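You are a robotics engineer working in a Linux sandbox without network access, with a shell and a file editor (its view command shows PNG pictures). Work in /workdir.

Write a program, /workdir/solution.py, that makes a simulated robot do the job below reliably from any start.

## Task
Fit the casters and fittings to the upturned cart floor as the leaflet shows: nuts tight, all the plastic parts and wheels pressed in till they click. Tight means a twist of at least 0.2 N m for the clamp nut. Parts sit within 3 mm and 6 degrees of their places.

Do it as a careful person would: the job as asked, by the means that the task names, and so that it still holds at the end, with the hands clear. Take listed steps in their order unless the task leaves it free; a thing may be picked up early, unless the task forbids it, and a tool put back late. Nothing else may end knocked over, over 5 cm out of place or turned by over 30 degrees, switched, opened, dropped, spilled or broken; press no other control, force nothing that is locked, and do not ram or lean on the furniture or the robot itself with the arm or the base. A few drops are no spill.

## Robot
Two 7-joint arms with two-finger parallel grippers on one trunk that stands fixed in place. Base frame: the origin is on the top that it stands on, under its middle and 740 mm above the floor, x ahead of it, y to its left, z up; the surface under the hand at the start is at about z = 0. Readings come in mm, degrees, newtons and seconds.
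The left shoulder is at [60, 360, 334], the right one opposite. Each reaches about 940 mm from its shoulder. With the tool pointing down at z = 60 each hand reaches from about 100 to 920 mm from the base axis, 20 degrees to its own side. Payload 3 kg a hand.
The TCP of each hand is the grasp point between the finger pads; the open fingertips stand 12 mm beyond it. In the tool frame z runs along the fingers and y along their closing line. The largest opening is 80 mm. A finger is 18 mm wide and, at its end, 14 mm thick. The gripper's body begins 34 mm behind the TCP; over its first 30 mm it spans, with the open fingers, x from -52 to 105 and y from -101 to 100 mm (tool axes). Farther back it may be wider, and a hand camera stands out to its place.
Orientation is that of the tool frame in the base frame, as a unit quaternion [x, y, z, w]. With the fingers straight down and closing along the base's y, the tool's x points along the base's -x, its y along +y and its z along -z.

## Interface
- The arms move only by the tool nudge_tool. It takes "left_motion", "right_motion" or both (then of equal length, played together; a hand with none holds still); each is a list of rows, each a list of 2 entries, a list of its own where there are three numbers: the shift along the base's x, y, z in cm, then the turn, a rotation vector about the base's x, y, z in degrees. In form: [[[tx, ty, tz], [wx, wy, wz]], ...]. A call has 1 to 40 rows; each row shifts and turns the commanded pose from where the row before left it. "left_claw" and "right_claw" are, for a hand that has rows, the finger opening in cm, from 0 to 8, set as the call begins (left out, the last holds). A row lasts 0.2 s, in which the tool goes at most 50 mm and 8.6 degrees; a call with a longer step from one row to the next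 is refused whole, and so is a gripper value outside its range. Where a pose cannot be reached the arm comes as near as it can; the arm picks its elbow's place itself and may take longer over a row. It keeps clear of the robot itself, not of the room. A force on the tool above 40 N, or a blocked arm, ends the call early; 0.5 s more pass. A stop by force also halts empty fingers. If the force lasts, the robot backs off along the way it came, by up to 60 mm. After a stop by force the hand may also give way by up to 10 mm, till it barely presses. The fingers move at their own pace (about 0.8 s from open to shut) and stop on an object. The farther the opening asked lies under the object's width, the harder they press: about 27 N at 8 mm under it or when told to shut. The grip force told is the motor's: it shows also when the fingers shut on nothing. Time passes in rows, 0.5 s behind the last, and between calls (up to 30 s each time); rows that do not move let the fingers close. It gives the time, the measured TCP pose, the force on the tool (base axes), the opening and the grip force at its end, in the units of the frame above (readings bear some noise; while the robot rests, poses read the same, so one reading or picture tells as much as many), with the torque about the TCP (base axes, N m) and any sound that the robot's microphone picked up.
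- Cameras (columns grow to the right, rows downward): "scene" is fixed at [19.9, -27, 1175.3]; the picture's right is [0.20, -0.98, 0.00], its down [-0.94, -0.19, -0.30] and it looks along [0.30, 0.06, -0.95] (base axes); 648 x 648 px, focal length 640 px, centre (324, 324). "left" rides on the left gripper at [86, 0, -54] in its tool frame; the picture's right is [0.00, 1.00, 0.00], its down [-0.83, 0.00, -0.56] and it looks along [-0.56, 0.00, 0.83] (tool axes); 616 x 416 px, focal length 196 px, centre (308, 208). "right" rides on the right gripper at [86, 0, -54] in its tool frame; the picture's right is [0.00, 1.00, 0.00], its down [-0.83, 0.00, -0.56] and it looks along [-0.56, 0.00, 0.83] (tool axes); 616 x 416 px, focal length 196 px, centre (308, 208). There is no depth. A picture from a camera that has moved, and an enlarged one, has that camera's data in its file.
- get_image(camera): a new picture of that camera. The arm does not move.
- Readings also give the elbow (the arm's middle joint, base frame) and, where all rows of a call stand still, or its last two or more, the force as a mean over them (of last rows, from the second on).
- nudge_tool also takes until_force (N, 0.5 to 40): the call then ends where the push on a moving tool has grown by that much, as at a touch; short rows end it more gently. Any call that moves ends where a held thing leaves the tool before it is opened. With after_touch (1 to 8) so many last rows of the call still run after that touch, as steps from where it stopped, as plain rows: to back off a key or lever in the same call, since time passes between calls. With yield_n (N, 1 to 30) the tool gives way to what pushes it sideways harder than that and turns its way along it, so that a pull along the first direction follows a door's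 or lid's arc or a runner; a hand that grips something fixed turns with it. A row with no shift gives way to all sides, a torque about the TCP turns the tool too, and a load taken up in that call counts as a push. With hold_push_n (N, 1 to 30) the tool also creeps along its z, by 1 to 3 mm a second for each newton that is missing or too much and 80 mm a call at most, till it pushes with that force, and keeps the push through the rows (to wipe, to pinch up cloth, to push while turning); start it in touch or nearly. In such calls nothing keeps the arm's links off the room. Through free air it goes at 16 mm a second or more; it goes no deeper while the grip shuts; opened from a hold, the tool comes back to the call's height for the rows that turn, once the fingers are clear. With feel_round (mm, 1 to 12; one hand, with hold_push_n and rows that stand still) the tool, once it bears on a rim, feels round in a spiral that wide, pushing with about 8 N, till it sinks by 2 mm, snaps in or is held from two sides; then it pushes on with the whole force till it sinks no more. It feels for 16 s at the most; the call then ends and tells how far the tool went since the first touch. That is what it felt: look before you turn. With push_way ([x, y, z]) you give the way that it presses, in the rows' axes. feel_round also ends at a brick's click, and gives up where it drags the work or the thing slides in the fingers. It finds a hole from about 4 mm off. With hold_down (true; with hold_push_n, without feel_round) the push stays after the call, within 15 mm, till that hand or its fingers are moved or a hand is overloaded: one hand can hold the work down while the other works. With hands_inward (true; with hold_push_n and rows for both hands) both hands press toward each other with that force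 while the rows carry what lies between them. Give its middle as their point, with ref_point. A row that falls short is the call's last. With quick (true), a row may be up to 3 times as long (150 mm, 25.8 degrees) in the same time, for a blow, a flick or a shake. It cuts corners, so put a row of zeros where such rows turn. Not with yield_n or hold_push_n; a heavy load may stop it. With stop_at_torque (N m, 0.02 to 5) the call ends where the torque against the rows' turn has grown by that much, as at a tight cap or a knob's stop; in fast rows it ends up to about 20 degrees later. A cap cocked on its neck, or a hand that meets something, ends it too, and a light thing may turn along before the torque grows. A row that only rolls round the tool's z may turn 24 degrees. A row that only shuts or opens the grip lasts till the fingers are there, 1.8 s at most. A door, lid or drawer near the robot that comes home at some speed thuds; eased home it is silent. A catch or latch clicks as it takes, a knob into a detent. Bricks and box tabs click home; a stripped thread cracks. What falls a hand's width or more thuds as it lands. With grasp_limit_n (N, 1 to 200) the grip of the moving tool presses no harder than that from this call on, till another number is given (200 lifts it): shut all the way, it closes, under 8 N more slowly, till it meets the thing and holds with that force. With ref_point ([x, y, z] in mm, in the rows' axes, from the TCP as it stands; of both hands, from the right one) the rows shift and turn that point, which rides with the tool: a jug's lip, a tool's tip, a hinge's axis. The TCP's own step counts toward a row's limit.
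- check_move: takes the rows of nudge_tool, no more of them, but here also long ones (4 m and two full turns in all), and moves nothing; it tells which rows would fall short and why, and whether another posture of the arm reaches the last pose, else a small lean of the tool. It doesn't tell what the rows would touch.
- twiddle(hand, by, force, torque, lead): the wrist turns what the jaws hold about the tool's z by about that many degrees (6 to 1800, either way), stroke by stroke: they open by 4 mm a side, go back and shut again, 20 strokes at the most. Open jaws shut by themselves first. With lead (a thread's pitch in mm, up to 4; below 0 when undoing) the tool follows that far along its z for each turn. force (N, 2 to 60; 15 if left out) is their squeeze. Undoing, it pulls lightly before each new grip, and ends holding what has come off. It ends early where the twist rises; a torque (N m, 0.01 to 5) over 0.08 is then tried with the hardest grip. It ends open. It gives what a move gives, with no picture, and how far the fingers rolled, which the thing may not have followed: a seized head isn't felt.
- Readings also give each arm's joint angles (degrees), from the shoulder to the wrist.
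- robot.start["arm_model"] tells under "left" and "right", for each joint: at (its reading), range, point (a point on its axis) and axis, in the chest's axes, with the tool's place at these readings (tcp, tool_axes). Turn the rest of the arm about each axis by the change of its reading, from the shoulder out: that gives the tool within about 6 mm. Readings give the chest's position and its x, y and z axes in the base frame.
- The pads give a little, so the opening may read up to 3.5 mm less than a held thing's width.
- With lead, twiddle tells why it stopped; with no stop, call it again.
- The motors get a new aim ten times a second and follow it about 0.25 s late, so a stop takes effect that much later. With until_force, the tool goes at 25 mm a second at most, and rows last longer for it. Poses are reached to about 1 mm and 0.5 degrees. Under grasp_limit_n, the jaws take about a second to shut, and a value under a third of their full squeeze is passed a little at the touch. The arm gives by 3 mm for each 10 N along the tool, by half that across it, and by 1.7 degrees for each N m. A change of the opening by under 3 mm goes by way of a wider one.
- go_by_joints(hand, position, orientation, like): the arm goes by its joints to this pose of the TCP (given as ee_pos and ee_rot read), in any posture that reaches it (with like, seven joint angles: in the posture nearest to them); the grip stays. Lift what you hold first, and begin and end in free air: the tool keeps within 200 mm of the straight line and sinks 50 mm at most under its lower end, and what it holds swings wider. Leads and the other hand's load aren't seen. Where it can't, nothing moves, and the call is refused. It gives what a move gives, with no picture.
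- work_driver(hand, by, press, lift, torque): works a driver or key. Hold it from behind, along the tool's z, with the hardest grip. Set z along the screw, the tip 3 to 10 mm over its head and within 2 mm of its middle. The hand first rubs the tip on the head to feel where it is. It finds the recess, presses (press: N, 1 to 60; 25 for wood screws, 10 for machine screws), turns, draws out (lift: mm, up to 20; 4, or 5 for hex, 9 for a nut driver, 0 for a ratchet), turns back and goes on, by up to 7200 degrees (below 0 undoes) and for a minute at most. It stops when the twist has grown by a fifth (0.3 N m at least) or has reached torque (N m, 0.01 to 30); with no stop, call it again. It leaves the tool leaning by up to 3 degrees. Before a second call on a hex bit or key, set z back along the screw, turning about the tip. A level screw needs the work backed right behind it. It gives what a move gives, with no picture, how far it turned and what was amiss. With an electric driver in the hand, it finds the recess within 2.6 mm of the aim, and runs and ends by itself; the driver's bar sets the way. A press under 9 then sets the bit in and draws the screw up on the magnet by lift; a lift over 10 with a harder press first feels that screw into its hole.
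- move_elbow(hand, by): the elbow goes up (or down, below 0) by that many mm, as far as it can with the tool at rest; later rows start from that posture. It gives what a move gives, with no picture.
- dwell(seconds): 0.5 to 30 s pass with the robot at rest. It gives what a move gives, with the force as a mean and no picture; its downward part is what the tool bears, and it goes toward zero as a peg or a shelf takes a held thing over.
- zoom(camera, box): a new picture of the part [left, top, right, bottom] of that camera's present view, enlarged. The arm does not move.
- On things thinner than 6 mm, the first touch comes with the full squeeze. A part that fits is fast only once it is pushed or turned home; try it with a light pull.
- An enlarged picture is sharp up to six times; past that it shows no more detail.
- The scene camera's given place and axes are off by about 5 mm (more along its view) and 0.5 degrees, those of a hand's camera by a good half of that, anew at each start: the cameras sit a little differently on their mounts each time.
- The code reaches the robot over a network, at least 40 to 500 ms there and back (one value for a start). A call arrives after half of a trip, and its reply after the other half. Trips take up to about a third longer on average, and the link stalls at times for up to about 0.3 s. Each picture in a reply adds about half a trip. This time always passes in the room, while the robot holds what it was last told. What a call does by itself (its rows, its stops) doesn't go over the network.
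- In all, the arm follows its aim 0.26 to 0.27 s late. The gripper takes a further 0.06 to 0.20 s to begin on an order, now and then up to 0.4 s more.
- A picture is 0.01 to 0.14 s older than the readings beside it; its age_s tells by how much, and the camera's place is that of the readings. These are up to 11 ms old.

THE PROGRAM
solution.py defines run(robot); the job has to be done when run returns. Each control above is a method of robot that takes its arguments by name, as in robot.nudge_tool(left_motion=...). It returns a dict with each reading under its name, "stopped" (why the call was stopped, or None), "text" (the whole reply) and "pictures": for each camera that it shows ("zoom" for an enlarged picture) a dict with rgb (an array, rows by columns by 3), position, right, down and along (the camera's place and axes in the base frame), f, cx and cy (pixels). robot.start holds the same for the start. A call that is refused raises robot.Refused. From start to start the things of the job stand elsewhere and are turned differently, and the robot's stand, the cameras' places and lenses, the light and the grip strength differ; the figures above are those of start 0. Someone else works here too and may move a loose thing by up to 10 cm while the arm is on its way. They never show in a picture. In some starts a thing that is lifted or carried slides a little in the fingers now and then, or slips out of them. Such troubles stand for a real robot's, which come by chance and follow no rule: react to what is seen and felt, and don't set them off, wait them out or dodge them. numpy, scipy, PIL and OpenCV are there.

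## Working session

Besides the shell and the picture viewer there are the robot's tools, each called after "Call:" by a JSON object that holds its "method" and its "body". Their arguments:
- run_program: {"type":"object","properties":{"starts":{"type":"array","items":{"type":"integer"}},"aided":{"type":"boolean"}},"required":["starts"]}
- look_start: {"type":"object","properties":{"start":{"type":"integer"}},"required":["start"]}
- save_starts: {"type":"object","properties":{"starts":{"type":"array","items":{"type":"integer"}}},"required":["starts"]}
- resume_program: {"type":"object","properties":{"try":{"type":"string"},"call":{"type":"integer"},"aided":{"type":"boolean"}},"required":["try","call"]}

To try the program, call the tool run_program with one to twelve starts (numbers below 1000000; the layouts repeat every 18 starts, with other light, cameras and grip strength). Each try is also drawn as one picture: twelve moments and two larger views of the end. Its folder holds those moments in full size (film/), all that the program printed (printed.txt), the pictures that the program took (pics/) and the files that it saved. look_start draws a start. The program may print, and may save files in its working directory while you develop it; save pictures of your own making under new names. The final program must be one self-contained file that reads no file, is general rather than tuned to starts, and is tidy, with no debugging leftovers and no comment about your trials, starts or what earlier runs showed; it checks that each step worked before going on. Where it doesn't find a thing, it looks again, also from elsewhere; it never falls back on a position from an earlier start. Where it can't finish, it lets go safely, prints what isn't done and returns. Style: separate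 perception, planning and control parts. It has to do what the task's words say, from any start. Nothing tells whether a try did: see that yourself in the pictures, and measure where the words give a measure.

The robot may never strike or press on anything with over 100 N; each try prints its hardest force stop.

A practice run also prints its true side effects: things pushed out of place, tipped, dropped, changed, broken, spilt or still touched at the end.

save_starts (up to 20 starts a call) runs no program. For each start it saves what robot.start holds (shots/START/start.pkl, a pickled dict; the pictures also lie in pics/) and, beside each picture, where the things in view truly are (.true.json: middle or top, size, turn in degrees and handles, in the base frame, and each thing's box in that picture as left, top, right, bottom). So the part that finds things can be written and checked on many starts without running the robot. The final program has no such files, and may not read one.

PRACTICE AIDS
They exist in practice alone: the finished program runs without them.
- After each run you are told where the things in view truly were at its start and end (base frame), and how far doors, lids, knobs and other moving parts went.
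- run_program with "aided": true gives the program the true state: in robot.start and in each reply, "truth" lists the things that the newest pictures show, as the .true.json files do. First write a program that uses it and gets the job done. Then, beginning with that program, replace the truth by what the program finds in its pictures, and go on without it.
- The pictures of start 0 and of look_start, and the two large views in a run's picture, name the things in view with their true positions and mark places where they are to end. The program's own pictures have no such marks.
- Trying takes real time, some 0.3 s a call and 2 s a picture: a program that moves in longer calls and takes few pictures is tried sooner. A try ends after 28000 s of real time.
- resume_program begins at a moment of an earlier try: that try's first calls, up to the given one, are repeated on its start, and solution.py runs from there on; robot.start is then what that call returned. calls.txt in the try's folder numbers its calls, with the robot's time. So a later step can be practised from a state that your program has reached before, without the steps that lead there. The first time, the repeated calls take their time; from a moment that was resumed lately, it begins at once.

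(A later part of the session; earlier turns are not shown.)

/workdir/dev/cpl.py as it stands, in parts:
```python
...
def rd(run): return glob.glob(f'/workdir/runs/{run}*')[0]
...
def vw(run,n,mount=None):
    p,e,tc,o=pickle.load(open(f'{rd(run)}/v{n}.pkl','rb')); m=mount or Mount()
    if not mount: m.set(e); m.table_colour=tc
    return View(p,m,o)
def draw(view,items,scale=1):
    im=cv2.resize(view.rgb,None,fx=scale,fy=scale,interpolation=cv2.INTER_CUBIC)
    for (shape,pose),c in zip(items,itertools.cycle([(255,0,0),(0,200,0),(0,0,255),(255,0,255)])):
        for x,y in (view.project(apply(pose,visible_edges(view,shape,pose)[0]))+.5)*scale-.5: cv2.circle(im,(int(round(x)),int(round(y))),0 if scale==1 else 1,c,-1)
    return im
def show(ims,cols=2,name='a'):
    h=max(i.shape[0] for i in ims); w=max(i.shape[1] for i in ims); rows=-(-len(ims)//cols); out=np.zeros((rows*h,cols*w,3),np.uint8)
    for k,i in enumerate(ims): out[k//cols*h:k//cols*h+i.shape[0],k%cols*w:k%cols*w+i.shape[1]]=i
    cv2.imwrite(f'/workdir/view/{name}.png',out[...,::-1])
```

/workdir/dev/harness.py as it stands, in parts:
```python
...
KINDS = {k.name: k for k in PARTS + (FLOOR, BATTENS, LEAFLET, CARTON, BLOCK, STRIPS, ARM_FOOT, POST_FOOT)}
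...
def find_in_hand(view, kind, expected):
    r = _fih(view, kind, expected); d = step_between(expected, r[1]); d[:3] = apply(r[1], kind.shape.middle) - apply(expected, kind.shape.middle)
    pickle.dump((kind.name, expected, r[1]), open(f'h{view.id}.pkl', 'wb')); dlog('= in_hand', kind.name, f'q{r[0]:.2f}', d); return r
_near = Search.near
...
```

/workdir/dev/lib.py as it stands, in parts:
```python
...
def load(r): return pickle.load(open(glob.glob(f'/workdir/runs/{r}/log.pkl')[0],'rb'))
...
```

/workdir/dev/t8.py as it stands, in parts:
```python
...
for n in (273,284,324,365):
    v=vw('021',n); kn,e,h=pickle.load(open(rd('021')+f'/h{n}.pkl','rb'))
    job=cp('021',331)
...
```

Call:
{"method": "run_program", "body": {"starts": [0,3,5,9,14,16]}}

```text
start 0: the program ran to its end; ended at 1143 s after 679 calls; force stops 0; side effects: cf bush1 is still touched; picture: runs/022_start0/film.png
truly, at the start (base frame, mm): axle rail middle [386.0, 425.0, 7.0], turned -96.0 degrees; axle rail middle [462.0, 415.0, 7.0], turned -90.0 degrees; caster fork middle [579.0, 365.0, 20.0], turned -117.0 degrees; caster fork middle [265.0, 374.0, 20.0], turned 16.0 degrees; caster fork middle [250.0, 519.0, 20.0], turned -102.0 degrees; canister ring middle [455.0, -104.0, 14.0], turned -89.0 degrees; door catch middle [209.0, -161.0, 13.0], turned -153.0 degrees; door catch middle [646.0, -309.0, 13.0], turned 1.0 degrees; pivot bush middle [209.0, 26.0, 12.0], turned 132.0 degrees; pivot bush middle [185.0, -229.0, 12.0], turned 146.0 degrees; clamp nut middle [541.0, -73.0, 11.0], turned -65.0 degrees; clamp nut middle [396.0, -337.0, 11.0], turned 36.0 degrees; clamp nut middle [541.0, -183.0, 11.0], turned 154.0 degrees; small wheel middle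 [173.0, 98.0, 25.0], turned 17.0 degrees; small wheel middle [132.0, -69.0, 25.0], turned 86.0 degrees; small wheel middle [339.0, -168.0, 25.0], turned 100.0 degrees
truly, at the end (base frame, mm): axle rail middle [386.0, 425.0, 7.0], turned -96.0 degrees; axle rail middle [462.0, 415.0, 7.0], turned -90.0 degrees; caster fork middle [579.0, 365.0, 20.0], turned -117.0 degrees; caster fork middle [290.0, 630.0, 20.0], turned -175.0 degrees; caster fork middle [265.0, 374.0, 20.0], turned 16.0 degrees; caster fork middle [250.0, 519.0, 20.0], turned -102.0 degrees; canister ring middle [427.0, 96.0, 23.0], turned -105.0 degrees; door catch middle [309.0, 132.0, 20.0], turned 90.0 degrees; door catch middle [309.0, 60.0, 20.0], turned -90.0 degrees; pivot bush middle [309.0, 216.0, 19.0], turned 132.0 degrees; pivot bush middle [310.0, 216.0, 58.0], turned 121.0 degrees; clamp nut middle [396.0, -337.0, 11.0], turned 36.0 degrees; clamp nut middle [541.0, -183.0, 11.0], turned 154.0 degrees; clamp nut middle [431.0, -449.0, 11.0], turned -114.0 degrees; small wheel middle [173.0, 98.0, 25.0], turned 17.0 degrees; small wheel middle [132.0, -69.0, 25.0], turned 86.0 degrees
Trying again: it is unclear how the door catch sits in the fingers.
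Trying again: it is unclear how the door catch sits in the fingers.
Trying again: it is unclear how the door catch sits in the fingers.
Trying again: it is unclear how the door catch sits in the fingers.
Trying again: it is unclear how the door catch sits in the fingers.
Trying again: the pivot bush is not home in its seat.
Trying again: the pivot bush has slid too far in the fingers.
Trying again: the pivot bush has slid too far in the fingers.
Trying again: the pivot bush has slid too far in the fingers.
Trying again: the pivot bush has slid too far in the fingers.
Trying again: the pivot bush has slid too far in the fingers.
Trying again: the pivot bush has slid too far in the fingers.
Trying again: the pivot bush has slid too far in the fingers.
EXC Trouble("a pivot bush can't be fitted")
fitted 3 calls 679 sim 1143 real 1182

start 3: the program ran to its end; ended at 836 s after 365 calls; force stops 0; side effects: cf catch1 is still touched; picture: runs/022_start3/film.png
truly, at the start (base frame, mm): axle rail middle [400.0, 418.0, 7.0], turned -91.0 degrees; axle rail middle [272.0, 623.0, 7.0], turned -168.0 degrees; caster fork middle [182.0, 366.0, 20.0], turned 168.0 degrees; caster fork middle [231.0, 241.0, 20.0], turned -65.0 degrees; caster fork middle [256.0, 367.0, 20.0], turned -20.0 degrees; caster fork middle [521.0, 453.0, 20.0], turned 57.0 degrees; canister ring middle [433.0, -113.0, 14.0], turned -68.0 degrees; door catch middle [571.0, -198.0, 13.0], turned 2.0 degrees; door catch middle [656.0, -196.0, 13.0], turned -114.0 degrees; pivot bush middle [510.0, -254.0, 20.0], turned 78.0 degrees; pivot bush middle [189.0, -209.0, 9.0], turned 58.0 degrees; clamp nut middle [72.0, -63.0, 11.0], turned -176.0 degrees; clamp nut middle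 [219.0, 22.0, 11.0], turned 180.0 degrees; clamp nut middle [197.0, -150.0, 11.0], turned -11.0 degrees; clamp nut middle [313.0, -355.0, 11.0], turned 109.0 degrees; small wheel middle [241.0, 107.0, 25.0], turned -39.0 degrees
truly, at the end (base frame, mm): axle rail middle [400.0, 418.0, 7.0], turned -91.0 degrees; axle rail middle [272.0, 623.0, 7.0], turned -168.0 degrees; caster fork middle [182.0, 366.0, 20.0], turned 168.0 degrees; caster fork middle [231.0, 241.0, 20.0], turned -65.0 degrees; caster fork middle [256.0, 367.0, 20.0], turned -20.0 degrees; caster fork middle [521.0, 453.0, 20.0], turned 57.0 degrees; canister ring middle [427.0, 96.0, 23.0], turned -83.0 degrees; door catch middle [310.0, 133.0, 41.0], turned 90.0 degrees; pivot bush middle [510.0, -254.0, 20.0], turned 78.0 degrees; pivot bush middle [189.0, -209.0, 9.0], turned 58.0 degrees; clamp nut middle [72.0, -63.0, 11.0], turned -176.0 degrees; clamp nut middle [219.0, 22.0, 11.0], turned 180.0 degrees; clamp nut middle [197.0, -150.0, 11.0], turned -11.0 degrees; clamp nut middle [313.0, -355.0, 11.0], turned 109.0 degrees; small wheel middle [241.0, 107.0, 25.0], turned -39.0 degrees; small wheel middle [630.0, -370.0, 25.0], turned -7.0 degrees
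Trying again: it is unclear how the door catch sits in the fingers.
Trying again: it is unclear how the door catch sits in the fingers.
Trying again: it is unclear how the door catch sits in the fingers.
Trying again: it is unclear how the door catch sits in the fingers.
Trying again: it is unclear how the door catch sits in the fingers.
Trying again: it is unclear how the door catch sits in the fingers.
Trying again: it is unclear how the door catch sits in the fingers.
Trying again: it is unclear how the door catch sits in the fingers.
EXC Trouble("a door catch can't be fitted")
fitted 1 calls 365 sim 835 real 885

start 5: the program ran to its end; ended at 240 s after 210 calls; force stops 0; side effects: none; picture: runs/022_start5/film.png
truly, at the start (base frame, mm): axle rail middle [399.0, 354.0, 7.0], turned -92.0 degrees; axle rail middle [461.0, 358.0, 7.0], turned -90.0 degrees; caster fork middle [304.0, 218.0, 20.0], turned -38.0 degrees; caster fork middle [268.0, 346.0, 20.0], turned -164.0 degrees; caster fork middle [567.0, 372.0, 20.0], turned 49.0 degrees; caster fork middle [305.0, 462.0, 20.0], turned -99.0 degrees; canister ring middle [462.0, -171.0, 14.0], turned -36.0 degrees; door catch middle [245.0, -350.0, 13.0], turned -83.0 degrees; door catch middle [363.0, -467.0, 13.0], turned 53.0 degrees; pivot bush middle [400.0, -411.0, 12.0], turned 102.0 degrees; pivot bush middle [328.0, -109.0, 12.0], turned -24.0 degrees; clamp nut middle [164.0, 71.0, 11.0], turned 126.0 degrees; clamp nut middle [455.0, -448.0, 11.0], turned -113.0 degrees; clamp nut middle [177.0, -129.0, 11.0], turned -46.0 degrees; small wheel middle [240.0, 36.0, 25.0], turned 8.0 degrees; small wheel middle [140.0, -43.0, 25.0], turned 163.0 degrees
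truly, at the end (base frame, mm): axle rail middle [399.0, 354.0, 7.0], turned -92.0 degrees; axle rail middle [461.0, 358.0, 7.0], turned -90.0 degrees; caster fork middle [304.0, 218.0, 20.0], turned -38.0 degrees; caster fork middle [268.0, 346.0, 20.0], turned -164.0 degrees; caster fork middle [567.0, 372.0, 20.0], turned 49.0 degrees; caster fork middle [305.0, 462.0, 20.0], turned -99.0 degrees; canister ring middle [427.0, 46.0, 23.0], turned -18.0 degrees; door catch middle [245.0, -350.0, 13.0], turned -83.0 degrees; door catch middle [309.0, 82.0, 20.0], turned 90.0 degrees; pivot bush middle [400.0, -411.0, 12.0], turned 102.0 degrees; pivot bush middle [328.0, -109.0, 12.0], turned -24.0 degrees; clamp nut middle [164.0, 71.0, 11.0], turned 126.0 degrees; clamp nut middle [455.0, -448.0, 11.0], turned -113.0 degrees; clamp nut middle [177.0, -129.0, 11.0], turned -46.0 degrees; small wheel middle [240.0, 36.0, 25.0], turned 8.0 degrees; small wheel middle [140.0, -43.0, 25.0], turned 163.0 degrees
Trying again: the left hand finds no way.
Trying again: the left hand finds no way.
Trying again: the left hand finds no way.
Trying again: the left hand finds no way.
Trying again: the left hand finds no way.
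Trying again: the left hand finds no way.
Trying again: the left hand finds no way.
Trying again: the left hand finds no way.
EXC Trouble("a door catch can't be fitted")
fitted 2 calls 210 sim 240 real 449

start 9: the program ran to its end; ended at 1982 s after 982 calls; force stops 0; side effects: none; picture: runs/022_start9/film.png
truly, at the start (base frame, mm): axle rail middle [376.0, 406.0, 7.0], turned -95.0 degrees; axle rail middle [495.0, 382.0, 7.0], turned -86.0 degrees; caster fork middle [148.0, 165.0, 20.0], turned -79.0 degrees; caster fork middle [166.0, 54.0, 20.0], turned -66.0 degrees; caster fork middle [271.0, 316.0, 20.0], turned 64.0 degrees; caster fork middle [188.0, 508.0, 20.0], turned -162.0 degrees; canister ring middle [482.0, -104.0, 14.0], turned 153.0 degrees; door catch middle [99.0, -239.0, 13.0], turned 151.0 degrees; door catch middle [375.0, -187.0, 13.0], turned 179.0 degrees; pivot bush middle [519.0, -363.0, 12.0], turned -143.0 degrees; pivot bush middle [672.0, -223.0, 12.0], turned 19.0 degrees; clamp nut middle [256.0, -69.0, 11.0], turned 1.0 degrees; clamp nut middle [184.0, -185.0, 11.0], turned 8.0 degrees; clamp nut middle [364.0, -60.0, 11.0], turned -89.0 degrees; clamp nut middle [417.0, -357.0, 11.0], turned 71.0 degrees; small wheel middle [433.0, 86.0, 25.0], turned -154.0 degrees
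truly, at the end (base frame, mm): axle rail middle [376.0, 406.0, 7.0], turned -95.0 degrees; axle rail middle [495.0, 382.0, 7.0], turned -86.0 degrees; caster fork middle [148.0, 165.0, 20.0], turned -79.0 degrees; caster fork middle [166.0, 54.0, 20.0], turned -66.0 degrees; caster fork middle [271.0, 316.0, 20.0], turned 64.0 degrees; caster fork middle [188.0, 508.0, 20.0], turned -162.0 degrees; canister ring middle [427.0, 96.0, 23.0], turned 170.0 degrees; door catch middle [309.0, 132.0, 20.0], turned -90.0 degrees; door catch middle [309.0, 60.0, 20.0], turned 90.0 degrees; pivot bush middle [302.0, 171.0, 29.0], turned -179.0 degrees; pivot bush middle [309.0, 216.0, 19.0], turned 156.0 degrees; clamp nut middle [256.0, -69.0, 11.0], turned 1.0 degrees; clamp nut middle [184.0, -185.0, 11.0], turned 8.0 degrees; clamp nut middle [364.0, -60.0, 11.0], turned -89.0 degrees; clamp nut middle [417.0, -357.0, 11.0], turned 71.0 degrees; small wheel middle [638.0, -340.0, 25.0], turned 90.0 degrees
Trying again: the fingers didn't get hold of the door catch.
Trying again: go_by_joints was refused: it found no way there; nothing moved.
Trying again: it is unclear how the door catch sits in the fingers.
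Trying again: the pivot bush is not home in its seat.
Trying again: the pivot bush is not home in its seat.
Trying again: no pivot bush can be taken.
Trying again: no pivot bush can be taken.
Trying again: no pivot bush can be taken.
Trying again: no pivot bush can be taken.
EXC Trouble("a pivot bush can't be fitted")
fitted 3 calls 982 sim 1981 real 2166

start 14: the program ran to its end; ended at 517 s after 268 calls; force stops 0; side effects: none; picture: runs/022_start14/film.png
truly, at the start (base frame, mm): axle rail middle [380.0, 375.0, 7.0], turned -99.0 degrees; axle rail middle [504.0, 362.0, 7.0], turned -89.0 degrees; caster fork middle [457.0, 79.0, 20.0], turned 21.0 degrees; caster fork middle [125.0, 170.0, 20.0], turned -166.0 degrees; caster fork middle [256.0, 313.0, 20.0], turned -109.0 degrees; caster fork middle [260.0, 527.0, 20.0], turned 24.0 degrees; canister ring middle [481.0, -107.0, 14.0], turned 105.0 degrees; door catch middle [375.0, -89.0, 13.0], turned 32.0 degrees; door catch middle [284.0, -216.0, 8.0], turned -90.0 degrees; pivot bush middle [429.0, -387.0, 12.0], turned 98.0 degrees; pivot bush middle [333.0, -230.0, 12.0], turned -131.0 degrees; clamp nut middle [569.0, -258.0, 11.0], turned -132.0 degrees; clamp nut middle [169.0, -204.0, 11.0], turned 78.0 degrees; clamp nut middle [222.0, 8.0, 11.0], turned -61.0 degrees; clamp nut middle [681.0, -174.0, 11.0], turned -6.0 degrees; small wheel middle [378.0, -165.0, 25.0], turned -89.0 degrees
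truly, at the end (base frame, mm): axle rail middle [380.0, 375.0, 7.0], turned -99.0 degrees; axle rail middle [504.0, 362.0, 7.0], turned -89.0 degrees; caster fork middle [620.0, -382.0, 20.0], turned 0.0 degrees; caster fork middle [125.0, 170.0, 20.0], turned -166.0 degrees; caster fork middle [256.0, 313.0, 20.0], turned -109.0 degrees; caster fork middle [260.0, 527.0, 20.0], turned 24.0 degrees; canister ring middle [427.0, 96.0, 23.0], turned 120.0 degrees; door catch middle [309.0, 132.0, 20.0], turned -90.0 degrees; door catch middle [395.0, -131.0, 8.0], turned -75.0 degrees; pivot bush middle [429.0, -387.0, 12.0], turned 98.0 degrees; pivot bush middle [333.0, -230.0, 12.0], turned -131.0 degrees; clamp nut middle [569.0, -258.0, 11.0], turned -132.0 degrees; clamp nut middle [169.0, -204.0, 11.0], turned 78.0 degrees; clamp nut middle [222.0, 8.0, 11.0], turned -61.0 degrees; small wheel middle [516.0, -407.0, 25.0], turned -90.0 degrees; small wheel middle [217.0, 166.0, 25.0], turned -124.0 degrees
Trying again: the left hand didn't get there: stopped in row 1 (left hand): the held thing left the tool; the commanded pose is now the measured one.
Trying again: the door catch is not where it was.
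Trying again: the door catch is not where it was.
Trying again: the door catch is not where it was.
Trying again: the door catch is not where it was.
Trying again: the door catch is not where it was.
Trying again: the door catch is not where it was.
Trying again: the door catch is not where it was.
EXC Trouble("a door catch can't be fitted")
fitted 2 calls 268 sim 517 real 780

start 16: the program ran to its end; ended at 1134 s after 573 calls; force stops 1, the hardest at 40 N; side effects: none; picture: runs/022_start16/film.png
truly, at the start (base frame, mm): axle rail middle [373.0, 397.0, 7.0], turned 88.0 degrees; axle rail middle [540.0, 365.0, 7.0], turned 90.0 degrees; caster fork middle [303.0, 190.0, 20.0], turned 16.0 degrees; caster fork middle [179.0, 147.0, 20.0], turned -175.0 degrees; caster fork middle [260.0, 318.0, 20.0], turned 78.0 degrees; caster fork middle [269.0, 449.0, 20.0], turned -166.0 degrees; canister ring middle [455.0, -218.0, 14.0], turned 85.0 degrees; door catch middle [336.0, -369.0, 13.0], turned 14.0 degrees; door catch middle [263.0, -168.0, 13.0], turned -10.0 degrees; pivot bush middle [599.0, -398.0, 12.0], turned -93.0 degrees; pivot bush middle [548.0, -257.0, 12.0], turned -20.0 degrees; clamp nut middle [353.0, -192.0, 11.0], turned -125.0 degrees; clamp nut middle [247.0, 32.0, 11.0], turned -162.0 degrees; clamp nut middle [568.0, -514.0, 11.0], turned -20.0 degrees; clamp nut middle [633.0, -311.0, 11.0], turned -132.0 degrees; small wheel middle [379.0, -460.0, 25.0], turned 145.0 degrees
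truly, at the end (base frame, mm): axle rail middle [373.0, 397.0, 7.0], turned 88.0 degrees; axle rail middle [540.0, 365.0, 7.0], turned 90.0 degrees; caster fork middle [303.0, 190.0, 20.0], turned 16.0 degrees; caster fork middle [179.0, 147.0, 20.0], turned -175.0 degrees; caster fork middle [260.0, 318.0, 20.0], turned 78.0 degrees; caster fork middle [269.0, 449.0, 20.0], turned -166.0 degrees; canister ring middle [427.0, -4.0, 23.0], turned 87.0 degrees; door catch middle [309.0, -40.0, 20.0], turned 90.0 degrees; door catch middle [309.0, 32.0, 20.0], turned 90.0 degrees; pivot bush middle [309.0, 116.0, 19.0], turned 101.0 degrees; pivot bush middle [600.0, -388.0, 12.0], turned 105.0 degrees; clamp nut middle [353.0, -192.0, 11.0], turned -125.0 degrees; clamp nut middle [247.0, 32.0, 11.0], turned -162.0 degrees; clamp nut middle [568.0, -514.0, 11.0], turned -20.0 degrees; clamp nut middle [633.0, -311.0, 11.0], turned -132.0 degrees; small wheel middle [379.0, -460.0, 25.0], turned 145.0 degrees
Trying again: it is unclear how the door catch sits in the fingers.
Trying again: the pivot bush is not home in its seat.
Trying again: it is unclear how the pivot bush sits in the fingers.
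Trying again: it is unclear how the pivot bush sits in the fingers.
Trying again: it is unclear how the pivot bush sits in the fingers.
Trying again: it is unclear how the pivot bush sits in the fingers.
Trying again: it is unclear how the pivot bush sits in the fingers.
Trying again: it is unclear how the pivot bush sits in the fingers.
Trying again: it is unclear how the pivot bush sits in the fingers.
EXC Trouble("a pivot bush can't be fitted")
fitted 3 calls 573 sim 1134 real 1110
```

```bash
cd /workdir; for s in 0 3 5 9 14 16; do echo "== $s"; grep -h "in_hand" runs/022_start$s/log.txt | sed -E 's/ t[0-9]+ r[0-9]+//; s/= in_hand //; s/ +/ /g' | head -14; done; cat > dev/ih.py <<'E'
# ih.py run:n ...  in-hand overlays
from cpl import *
ims=[]
for a in sys.argv[1:]:
    run,n=a.split(':'); v=vw(run,n); kn,e,h=pickle.load(open(rd(run)+f'/h{n}.pkl','rb'))
    im=draw(v,[(KINDS[kn].shape,v.tool@h)]); im=np.ascontiguousarray(im[:,100:516]); cv2.putText(im,a,(4,14),0,.5,(255,255,0),1); ims.append(im)
show(ims,min(4,len(ims)))
E
```

```text
== 0
[67] ring q0.72 [-0.55 0.3 0.01 -0.05 0.01 -0.04]
[99] door catch q0.18 [-1.19 0.13 0.13 0.02 -0.36 -0.05]
[133] door catch q0.15 [ 0.14 0.25 0.29 0.03 -0.13 -0.09]
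[165] door catch q0.14 [-0.1 0.24 0.44 -0. 0.12 -0. ]
[199] door catch q0.14 [-0.68 0.15 0.44 0.02 -0.12 -0.05]
[232] door catch q0.14 [-1.02 0.18 0.5 -0. 0.08 -0.01]
[262] door catch q0.81 [ 1.21 0.05 -0.14 -0.05 -0.46 0.1 ]
[294] door catch q0.71 [-0.19 0.12 0.12 0.02 -0.54 -0.05]
[322] pivot bush q0.75 [-0.1 0.3 -0.16 -0.02 0.08 -0. ]
[375] pivot bush q0.76 [ 0.12 0.26 -0.81 -0.02 -0.32 -0. ]
[392] pivot bush q0.46 [ 1.29 0.02 -5.09 -0. -20.33 0. ]
[425] pivot bush q0.64 [-0.87 0.25 -0.31 -0.01 -0.23 -0.01]
[442] pivot bush q0.53 [ 1.39 -0.08 -5.52 0.01 -20.42 0.02]
[472] pivot bush q0.77 [-0.37 0.27 -0.38 -0.01 -0.15 -0.02]
== 3
[73] ring q0.72 [-1.8 0.38 0.2 -0.08 0.01 -0.1 ]
[102] door catch q0.22 [-1.3 0.03 0.28 -0.01 -0.06 0.02]
[134] door catch q0.25 [ 0.05 0.03 0.05 -0.01 -0.38 0. ]
[165] door catch q0.40 [-6.77 -0.28 4.85 0.01 -5.24 0.03]
[191] door catch q0.27 [ 0.05 0.01 0.04 -0.01 -0.48 0.01]
[240] door catch q0.25 [ 0.18 -0.01 0.23 -0.04 -0.48 0.1 ]
[273] door catch q0.26 [ 0.32 0.02 0.01 -0.02 -0.33 0.03]
[303] door catch q0.20 [-0.23 0.01 0.15 0. -0.36 -0.01]
[335] door catch q0.23 [-1.22 0.09 -0.01 0.02 0.11 -0.06]
[365] door catch q0.20 [ 0.2 0.02 0.29 -0.01 -0.27 0.03]
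== 5
[69] ring q0.72 [-2.86 0.34 -0.09 -0.03 -0.2 -0.13]
[95] door catch q0.71 [-0.54 0. -0.35 0.03 -0.49 -0.07]
== 9
[73] wheel q0.74 [ 0.17 -0.08 0.68 -0. 0.03 -0.02]
[97] ring q0.71 [ 0.48 -0.5 0.31 0.1 -0.08 0.1 ]
[183] door catch q0.78 [ 0.68 0. 0.2 0.01 0.09 -0.02]
[212] door catch q0.59 [-0.75 -0.11 0.1 0.02 -0.51 -0.05]
[242] door catch q0.82 [-1.41 0. 0.62 0.01 0.87 -0.04]
[271] door catch q0.74 [-0.39 0.03 0.42 -0.04 0.25 0.07]
[303] door catch q0.22 [-1.77 -0.18 0.29 0.02 -0.19 -0.04]
[352] door catch q0.74 [-0.39 -0.12 -0.16 0.03 -0.06 -0.04]
[383] pivot bush q0.70 [ 1.26 0.02 -0.6 -0.01 -0.14 0. ]
[433] pivot bush q0.72 [-0.29 -0.05 0.39 0.01 0.38 -0.01]
[464] pivot bush q0.70 [-0.82 -0.13 -0.38 0.01 -0.07 -0. ]
[491] pivot bush q0.56 [-0.52 -0.12 -0.33 0.01 -0.12 0. ]
[508] pivot bush q0.40 [ -9.66 0.14 -0.75 -0.02 -19.65 -0.02]
== 14
[97] caster fork q0.70 [-1.53 -0.01 0.07 0.03 -0.05 -0.22]
[122] ring q0.69 [-1.71 -0.58 0.32 0.15 0.42 0.11]
[144] door catch q0.58 [-1.21 0.08 -0.16 -0.02 -0.95 0.04]
[167] wheel q0.80 [-0.27 0.12 -0.11 -0.02 -0.13 -0. ]
[192] door catch q0.73 [-0.7 0.08 0.36 0. -0.02 -0.03]
== 16
[71] ring q0.77 [-2.3 0.58 0.18 -0.08 0.01 -0.13]
[110] door catch q0.05 [-0.06 0.01 0.26 0.01 0.16 -0.03]
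[142] door catch q0.77 [-0.93 0.01 -0.09 -0. -0.12 0. ]
[167] door catch q0.61 [-0.95 -0.03 -0.37 -0.01 -0.15 0.02]
[196] pivot bush q0.61 [-2.63 0. -0.03 -0.01 0.1 -0. ]
[246] pivot bush q0.54 [-0.63 -0.02 -0.39 0. -0.13 0. ]
[263] pivot bush q0.35 [ -9.77 -0.05 -0.85 0.01 -19.79 0.01]
[296] pivot bush q0.50 [-0.94 -0.07 -0.44 0.01 -0.28 0. ]
[309] pivot bush q0.27 [ -8.47 -0.01 -0.43 0. -11.95 0. ]
[343] pivot bush q0.56 [-0.56 0.1 -0.2 -0.02 -0.12 0. ]
[360] pivot bush q0.33 [-11.08 0.05 -1.2 -0.01 -20.44 -0.01]
[395] pivot bush q0.52 [-1.02 0.01 -0.09 -0. -4.91 -0. ]
[412] pivot bush q0.33 [ -9.9 0.04 -0.99 -0.01 -19.82 -0.01]
[444] pivot bush q0.52 [ 0.26 -0.16 -0. 0.03 0.24 0. ]
```

```bash
cd /workdir/dev; export OMP_NUM_THREADS=1; python ih.py 022_start0:99 022_start3:102 022_start3:165 022_start9:303 022_start16:110 022_start0:375 022_start0:392 022_start16:263; cd ..; W=170 ./K 022_start0 322 393 | grep -v CP
```

```text
[322 t529] = in_hand pivot bush q0.75 [-0.1 0.3 -0.16 -0.02 0.08 -0. ]
[330 t540] r 5 [-0.17 0.85 -8.56] {uf: 6} (309.6,216.7,42.5 y74.9 p-0.2) F [0.2, -0.1, -0.9] M [0.02, 0.03, 0.01] w 16.5 
[332 t544] > press pivot bush,(308.8,216.0,7.0 y-0.0 p180.0)
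[336 t549] r 9 [ 0.38 0.24 -17.3 ] {uf: 3} (308.8,216.6,43.3 y75.3 p0.0) F [-0.5, -0.8, 0.4] M [-0.01, 0.03, 0.03] w 0.1 TOUCH 9 ( {heard: snap}
[337 t551] r 13 [ -0.02 -0.56 -12.1 ] {uf: 12} (308.2,215.6,43.2 y75.3 p0.0) F [0.0, 0.0, 0.0] M [0.0, 0.0, 0.0] w 0.1 TOUCH 7 ( 
[338 t553] ! press TROUBLE the pivot bush is not home in its seat
[338 t553] ! fit TROUBLE the pivot bush is not home in its seat
[338 t553] PRINT Trying again: the pivot bush is not home in its seat.
[338 t553] > recover pivot bush,(308.8,216.0,7.0 y-0.0 p180.0)
[339 t554] r 2 [ 0. 0. 20.8] {uf: 15} (307.7,216.2,109.3 y74.8 p0.3) F [0.9, 0.7, -0.9] M [0.01, -0.03, 0.01] w 0.1 
[339 t554] > press pivot bush,(308.8,216.0,7.0 y-0.0 p180.0)
[344 t560] r 9 [ -0.02 0.64 -17.8 ] {uf: 3} (308.9,216.6,43.4 y74.8 p-0.1) F [0.1, -0.6, 0.1] M [-0.03, -0.03, 0.01] w 0.1 TOUCH 8 ( 
[345 t562] r 13 [ -0.12 -0.56 -12.2 ] {uf: 12} (308.6,215.6,43.4 y74.9 p0.2) F [-0.6, -0.2, 0.8] M [-0.05, -0.02, 0.0] w 0.1 TOUCH 7 ( 
[346 t563] ! press TROUBLE the pivot bush is not home in its seat
[347 t565] r 2 [ 0. 0. 21.8] {uf: 15} (308.5,217.0,110.8 y75.0 p0.1) F [-0.2, 0.5, 0.0] M [-0.01, 0.02, 0.01] w 0.1 
[347 t565] > take_stock [],[[309.39 216.92 0. ]]
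[347 t565] > look_at [309.39 216.92 0. ],230,230
[351 t569] = find_parts [.],.,axle rail,0,. -> []
[351 t569] = find_parts [.],.,ring,0,. -> []
[351 t569] = near caster fork q0.74 caster fork@[264.4 374.6 19.9]L0 was [266. 372.]
[351 t569] = near caster fork q0.42 caster fork@[261.2 386.5 19.9]L0 was [256. 404.]
[351 t569] = near caster fork q0.39 caster fork@[269.7 355.9 19.9]L4 was [274. 338.]
[351 t569] = near caster fork q0.01 caster fork@[270.6 504.3 36.8]L3 was [250. 512.]
[351 t569] = near caster fork q0.17 caster fork@[338. 216.8 18. ]L2 was [334. 222.]
[351 t569] = near caster fork q0.19 caster fork@[309.6 185.2 18. ]L1 was [306. 194.]
[351 t569] = find_parts [.],.,caster fork,1,. -> [[0.74,caster fork@[264.4 374.6 19.9]L0],[0.39,caster fork@[269.7 355.9 19.9]L4]]
[351 t569] = find_parts [.],.,wheel,0,. -> []
[351 t569] = find_parts [.],.,clamp nut,0,. -> []
[351 t569] = find_parts [.],.,door catch,0,. -> []
[351 t569] = near pivot bush q0.94 pivot bush@[308.1 216. 28.9]L0 was [310. 216.]
[351 t569] = near pivot bush q0.38 pivot bush@[306.9 161.9 11.9]L3 was [308. 158.]
[351 t569] = near pivot bush q0.45 pivot bush@[354.2 148.6 11.9]L3 was [354. 144.]
[351 t569] = near pivot bush q0.01 pivot bush@[281.4 496. 8.6]L1 was [286. 486.]
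[351 t569] = near pivot bush q0.00 pivot bush@[256.7 -91.1 11.9]L3 was [258. -78.]
[351 t569] = near pivot bush q0.00 pivot bush@[286.2 480.1 11.9]L0 was [286. 468.]
[351 t569] = find_parts [.],.,pivot bush,1,. -> [[0.94,pivot bush@[308.1 216. 28.9]L0],[0.45,pivot bush@[354.2 148.6 11.9]L3]]
[351 t569] > fit pivot bush@[308.1 216. 28.9]L0,<right c26 w18 p6.0,6.0 o0 to(310.6,215.6,43.7 y-15.0 p40.0)>,(308.8,216.0,7.0 y-0.0 p180.0)
[356 t588] = near pivot bush q0.91 pivot bush@[310.5 215.6 11.9]L0 was [308.1 216. 28.9]
[356 t588] > fit pivot bush@[ 184.4 -228.5 11.9]L0,<right c35 w18 p6.0,6.0 o0 to(313.6,217.3,43.6 y15.0 p50.0)>,(308.8,216.0,7.0 y-0.0 p180.0)
[361 t597] = near pivot bush q0.82 pivot bush@[ 184.8 -228.1 11.9]L0 was [ 184.4 -228.5 11.9]
[369 t608] > insert (308.8,216.0,7.0 y-0.0 p180.0)
[375 t613] = in_hand pivot bush q0.76 [ 0.12 0.26 -0.81 -0.02 -0.32 -0. ]
[383 t624] r 4 [ 0.66 -0.02 -6.08] {uf: 6} (312.8,216.6,46.3 y15.1 p50.4) F [0.6, -1.2, -0.2] M [0.0, 0.0, -0.01] w 17.0 TOUCH 3 ( 
[384 t626] r 8 [0. 0. 0.] {hold_push_n: 4, yield_n: 1} (313.3,216.7,46.0 y15.1 p50.4) F [-1.5, 1.4, 4.1] M [0.01, 0.01, 0.0] w 17.0 
[385 t643] r 2 [0. 0. 0.] {hold_push_n: 5, feel_round: 3} (310.5,216.9,46.1 y14.1 p50.1) F [0.1, -2.1, 5.6] M [-0.03, 0.01, 0.03] w 17.0 the right tool went since the fir
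[392 t648] = in_hand pivot bush q0.46 [ 1.29 0.02 -5.09 -0. -20.33 0. ]
[392 t648] ! insert TROUBLE the pivot bush has slid too far in the fingers
[392 t648] ! fit TROUBLE the pivot bush has slid too far in the fingers
[392 t648] PRINT Trying again: the pivot bush has slid too far in the fingers.
[392 t648] > recover pivot bush,(308.8,216.0,7.0 y-0.0 p180.0)
[392 t648] > unload 
```

View /workdir/view/a.png

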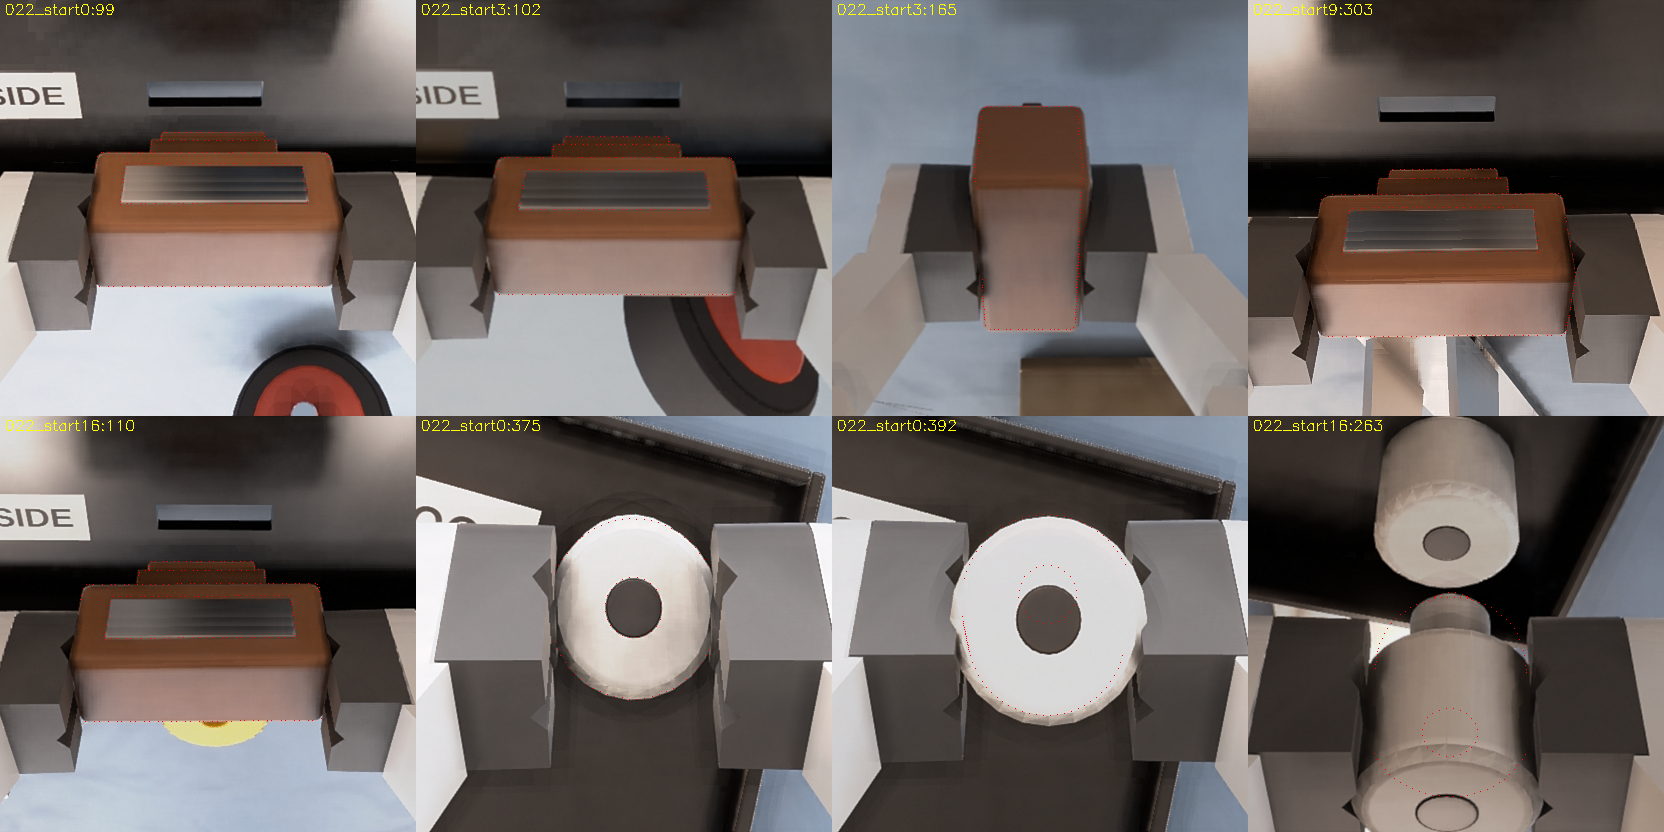

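```bash
cd /workdir; W=250 ./L 022_start5 100 150 | grep -v -E "CP|find_parts|= near" | head -40; echo; W=190 ./K 022_start14 192 240 | grep -v -E "CP|find_parts.*,0,|= near [^d]" | head -50
```

```text
[100 t183] r 3 [ 0. 0. 45.] {uf: 12} (310.9,82.0,77.1 y-0.4 p10.1) F [-0.3, -0.1, -0.2] M [0.02, 0.0, 0.02] w 49.2 
[100 t183] > fit door catch@[ 244.9 -349.1 12.4]L0,<left c33 w38 p6.0,6.0 o0 to(309.0,10.2,32.9 y179.8 p0.0)>,(309.0,10.2,7.0 y89.8 p180.0)
[102 t189] r 24 [ -20.9 -782. 262.9] {claw: 8.0} (288.6,-698.8,341.4 y-55.1 p-0.1) F [0.6, 0.6, -0.2] M [0.01, 0.0, 0.0] w 80.1 
[103 t189] check left left hand would fall short: row 1 (row 1: the arm would meet the robots body; short by 456.0 mm and 75.0 degrees; another posture of the arm reaches the last pose)
[104 t189] check left left hand would fall short: row 25, 26 (row 25: the arm would meet the other arm; short by 24.0 mm and 5.0 degrees; no clear posture reaches the last pose from here; it does with the tool turned by [-15.0, -2.0, 0.0] degrees abo
[105 t189] check left left hand would fall short: row 25, 26 (row 25: the arm would meet the other arm; short by 19.0 mm and 3.0 degrees; no clear posture reaches the last pose from here; it does with the tool turned by [-15.0, -2.0, 0.0] degrees abo
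[106 t189] check left left hand would fall short: row 25, 26 (row 25: the arm would meet the other arm; short by 24.0 mm and 5.0 degrees; no clear posture reaches the last pose from here; it does with the tool turned by [-15.0, -2.0, 0.0] degrees abo
[107 t189] check left left hand would fall short: row 25, 26 (row 25: the arm would meet the other arm; short by 19.0 mm and 3.0 degrees; no clear posture reaches the last pose from here; it does with the tool turned by [-15.0, -2.0, 0.0] degrees abo
[108 t189] check left left hand would fall short: row 25, 26 (row 25: the arm would meet the other arm; short by 24.0 mm and 5.0 degrees; no clear posture reaches the last pose from here; it does with the tool turned by [-15.0, -2.0, 0.0] degrees abo
[108 t189] > ease left
[109 t191] l 1 [0. 0. 0.] (291.8,699.6,338.6 y54.9 p0.4) F [-0.6, 0.2, -0.8] M [-0.01, -0.02, 0.01] w 79.7 
[110 t193] go_by l 0 {hand: left} (291.9,699.1,338.6 y54.9 p0.2) F [-1.0, -0.6, -0.1] M [0.0, 0.0, 0.0] w 79.7 
[111 t193] check left left hand would fall short: row 25, 26 (row 25: the arm would meet the other arm; short by 24.0 mm and 5.0 degrees; no clear posture reaches the last pose from here; it does with the tool turned by [-15.0, -2.0, 0.0] degrees abo
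[112 t193] check left left hand would fall short: row 25, 26 (row 25: the arm would meet the other arm; short by 19.0 mm and 3.0 degrees; no clear posture reaches the last pose from here; it does with the tool turned by [-15.0, -2.0, 0.0] degrees abo
[113 t193] check left left hand would fall short: row 25, 26 (row 25: the arm would meet the other arm; short by 24.0 mm and 5.0 degrees; no clear posture reaches the last pose from here; it does with the tool turned by [-15.0, -2.0, 0.0] degrees abo
[114 t193] check left left hand would fall short: row 25, 26 (row 25: the arm would meet the other arm; short by 19.0 mm and 3.0 degrees; no clear posture reaches the last pose from here; it does with the tool turned by [-15.0, -2.0, 0.0] degrees abo
[115 t193] check left left hand would fall short: row 25, 26 (row 25: the arm would meet the other arm; short by 24.0 mm and 5.0 degrees; no clear posture reaches the last pose from here; it does with the tool turned by [-15.0, -2.0, 0.0] degrees abo
[115 t193] ! fit TROUBLE the left hand finds no way
[115 t193] PRINT Trying again: the left hand finds no way.
[115 t193] > recover door catch,(309.0,10.2,7.0 y89.8 p180.0)
[115 t193] > take_stock [],[[309.64 82.13 0. ]]
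[115 t193] > look_at [309.64 82.13 0. ],230,230
[117 t200] l 24 [ 41.2 -636.66 -198.45] {claw: 8.0} (336.5,62.8,139.5 y-40.0 p30.1) F [0.0, 1.1, -0.6] M [-0.04, 0.04, 0.02] w 79.7 
[118 t201] l 2 [0. 0. 0.] (336.5,62.7,139.4 y-39.9 p29.9) F [1.2, 0.1, -0.1] M [0.03, 0.01, -0.03] w 79.7 
[119 t201] > fit door catch@[ 244.9 -349.1 12.4]L0,<left c30 w38 p6.0,6.0 o0 to(309.0,10.2,32.9 y179.8 p0.0)>,(309.0,10.2,7.0 y89.8 p180.0)
[121 t201] check left left hand would fall short: row 25 (row 25: the arm would meet the other arm; short by 9.0 mm and 3.0 degrees; no clear posture reaches the last pose from here; it does with the tool turned by [-15.0, -2.0, 0.0] degrees about th
[122 t201] check left left hand would fall short: row 25 (row 25: the arm would meet the other arm; short by 9.0 mm and 3.0 degrees; no clear posture reaches the last pose from here; it does with the tool turned by [-15.0, -2.0, 0.0] degrees about th
[123 t201] check left left hand would fall short: row 25 (row 25: the arm would meet the other arm; short by 9.0 mm and 3.0 degrees; no clear posture reaches the last pose from here; it does with the tool turned by [-15.0, -2.0, 0.0] degrees about th
[124 t201] check left left hand would fall short: row 25 (row 25: the arm would meet the other arm; short by 9.0 mm and 3.0 degrees; no clear posture reaches the last pose from here; it does with the tool turned by [-15.0, -2.0, 0.0] degrees about th
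[125 t201] check left left hand would fall short: row 25 (row 25: the arm would meet the other arm; short by 9.0 mm and 3.0 degrees; no clear posture reaches the last pose from here; it does with the tool turned by [-15.0, -2.0, 0.0] degrees about th
[125 t201] > ease left
[126 t213] l 2 [ 0. 0. 60.6] (334.5,63.6,198.2 y-40.0 p30.1) F [0.9, 0.6, 0.5] M [0.0, 0.0, 0.01] w 79.7 
[127 t215] go_by l 0 {hand: left} (336.8,62.7,199.5 y-39.9 p30.2) F [-0.5, -0.5, -0.6] M [0.0, -0.01, -0.01] w 79.7 
[128 t215] check left left hand would fall short: row 25 (row 25: the arm would meet the other arm; short by 17.0 mm and 5.0 degrees; no clear posture reaches the last pose from here; it does with the tool turned by [-15.0, -2.0, 0.0] degrees about t
[129 t215] check left left hand would fall short: row 25 (row 25: the arm would meet the other arm; short by 18.0 mm and 6.0 degrees; no clear posture reaches the last pose from here; it does with the tool turned by [-15.0, -2.0, 0.0] degrees about t
[130 t215] check left left hand would fall short: row 25 (row 25: the arm would meet the other arm; short by 9.0 mm and 3.0 degrees; no clear posture reaches the last pose from here; it does with the tool turned by [-15.0, -2.0, 0.0] degrees about th
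[131 t215] check left left hand would fall short: row 25 (row 25: the arm would meet the other arm; short by 17.0 mm and 5.0 degrees; no clear posture reaches the last pose from here; it does with the tool turned by [-15.0, -2.0, 0.0] degrees about t
[132 t215] check left left hand would fall short: row 25 (row 25: the arm would meet the other arm; short by 18.0 mm and 6.0 degrees; no clear posture reaches the last pose from here; it does with the tool turned by [-15.0, -2.0, 0.0] degrees about t
[132 t215] ! fit TROUBLE the left hand finds no way
[132 t215] PRINT Trying again: the left hand finds no way.

[192 t349] = in_hand door catch q0.73 [-0.7 0.08 0.36 0. -0.02 -0.03]
[196 t356] r 8 [ 0.1 0.01 -7.01] {uf: 2} (397.9,-130.2,18.4 y15.1 p39.8) F [0.0, -0.2, 1.4] M [-0.03, -0.01, 0.02] w 37.3 TOUCH 8 ( 
[198 t360] > set_aside door catch@[ 395.6 -130.8 8.2]L2,<right c24 w38 p6.0,6.0 o0 to(404.6,-142.6,21.1 y-45.0 p55.0)>
[203 t368] = near door catch q0.27 door catch@[ 395.4 -131.2 8.2]L2 was [ 395.6 -130.8 8.2]
[203 t368] ! set_aside TROUBLE the door catch is not where it was
[203 t368] PRINT Trying again: the door catch is not where it was.
[203 t368] > recover door catch,(308.7,59.7,7.0 y90.0 p180.0)
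[204 t370] r 2 [ 0. 0. 29.9] {uf: 15} (405.7,-129.0,110.5 y-165.0 p-34.5) F [0.3, 0.5, 0.0] M [0.01, -0.01, 0.01] w 80.2 
[204 t370] > take_stock [],[[ 395.58 -130.8 0. ]]
[204 t370] > look_at [ 395.58 -130.8 0. ],230,230
[208 t378] = near door catch q0.60 door catch@[ 395.1 -131.4 8.2]L2 was [ 398. -130.]
[208 t378] = near door catch q0.00 door catch@[224.6 0.2 18.9]L3 was [230. -2.]
[208 t378] = near door catch q0.00 False was [ 430. -392.]
[208 t378] = near door catch q0.00 door catch@[ 259.7 -107.7 12.4]L4 was [ 260. -106.]
[208 t378] = near door catch q0.02 door catch@[ 262.2 -210.1 15.2]L1 was [ 260. -208.]
[208 t378] = near door catch q0.02 door catch@[ 301.9 -318.2 12.4]L4 was [ 304. -324.]
[208 t378] = find_parts [.],.,door catch,1,. -> [[0.60,door catch@[ 395.1 -131.4 8.2]L2]]
[208 t378] = find_parts [.],.,pivot bush,1,. -> [[0.85,pivot bush@[ 332.1 -229.7 11.9]L0],[0.61,pivot bush@[350.3 51.3 11.9]L3]]
[208 t378] > set_aside door catch@[ 395.1 -131.4 8.2]L2,<right c24 w38 p6.0,6.0 o0 to(404.6,-142.6,21.1 y-45.0 p55.0)>
[213 t392] = near door catch q0.25 door catch@[ 395.7 -130.5 8.2]L2 was [ 395.1 -131.4 8.2]
[213 t392] ! set_aside TROUBLE the door catch is not where it was
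[213 t392] PRINT Trying again: the door catch is not where it was.
[213 t392] > recover door catch,(308.7,59.7,7.0 y90.0 p180.0)
[214 t395] r 3 [ 0. 0. 31.2] {uf: 15} (403.1,-129.4,109.5 y-163.6 p-35.0) F [0.0, -0.1, -0.3] M [0.0, 0.03, -0.03] w 80.2 
[214 t395] > take_stock [],[[ 395.08 -131.44 0. ]]
[214 t395] > look_at [ 395.08 -131.44 0. ],230,230
[218 t402] = near door catch q0.60 door catch@[ 395. -131.4 8.2]L2 was [ 398. -130.]
[218 t402] = near door catch q0.00 False was [230. -2.]
[218 t402] = near door catch q0.00 False was [ 430. -390.]
[218 t402] = near door catch q0.00 door catch@[ 259.8 -104.7 12.3]L4 was [ 260. -106.]
[218 t402] = near door catch q0.02 door catch@[ 258.1 -282. 12.3]L4 was [ 260. -274.]
[218 t402] = near door catch q0.01 door catch@[ 259.6 -180.1 12.4]L4 was [ 260. -184.]
[218 t402] = find_parts [.],.,door catch,1,. -> [[0.60,door catch@[ 395. -131.4 8.2]L2]]
[218 t402] = find_parts [.],.,pivot bush,1,. -> [[0.85,pivot bush@[ 332. -229.9 11.9]L0],[0.61,pivot bush@[350.5 51.4 11.9]L3]]
[218 t402] > set_aside door catch@[ 395. -131.4 8.2]L2,<right c24 w38 p6.0,6.0 o0 to(404.6,-142.6,21.1 y-45.0 p55.0)>
[223 t416] = near door catch q0.24 door catch@[ 395.8 -130.5 8.2]L2 was [ 395. -131.4 8.2]
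[223 t416] ! set_aside TROUBLE the door catch is not where it was
[223 t416] PRINT Trying again: the door catch is not where it was.
[223 t416] > recover door catch,(308.7,59.7,7.0 y90.0 p180.0)
[224 t418] r 3 [ 0. 0. 30.1] {uf: 15} (403.2,-129.5,109.6 y-163.7 p-34.9) F [0.2, -0.2, 0.2] M [0.03, -0.03, 0.02] w 80.2 
[224 t418] > take_stock [],[[ 395.01 -131.41 0. ]]
[224 t418] > look_at [ 395.01 -131.41 0. ],230,230
[228 t425] = near door catch q0.60 door catch@[ 395. -131.5 8.2]L2 was [ 398. -130.]
[228 t425] = near door catch q0.00 False was [230. -2.]
[228 t425] = near door catch q0.00 False was [ 430. -390.]
[228 t425] = near door catch q0.01 door catch@[ 259.1 -104.8 12.4]L4 was [ 260. -104.]
[228 t425] = near door catch q0.02 door catch@[ 259.3 -271.9 12.4]L4 was [ 260. -268.]
[228 t425] = near door catch q0.01 door catch@[ 262. -174. 15.2]L1 was [ 260. -182.]
[228 t425] = find_parts [.],.,door catch,1,. -> [[0.60,door catch@[ 395. -131.5 8.2]L2]]
[228 t425] = find_parts [.],.,pivot bush,1,. -> [[0.85,pivot bush@[ 331.9 -229.8 11.9]L0],[0.62,pivot bush@[350.4 51.3 11.9]L3]]
```

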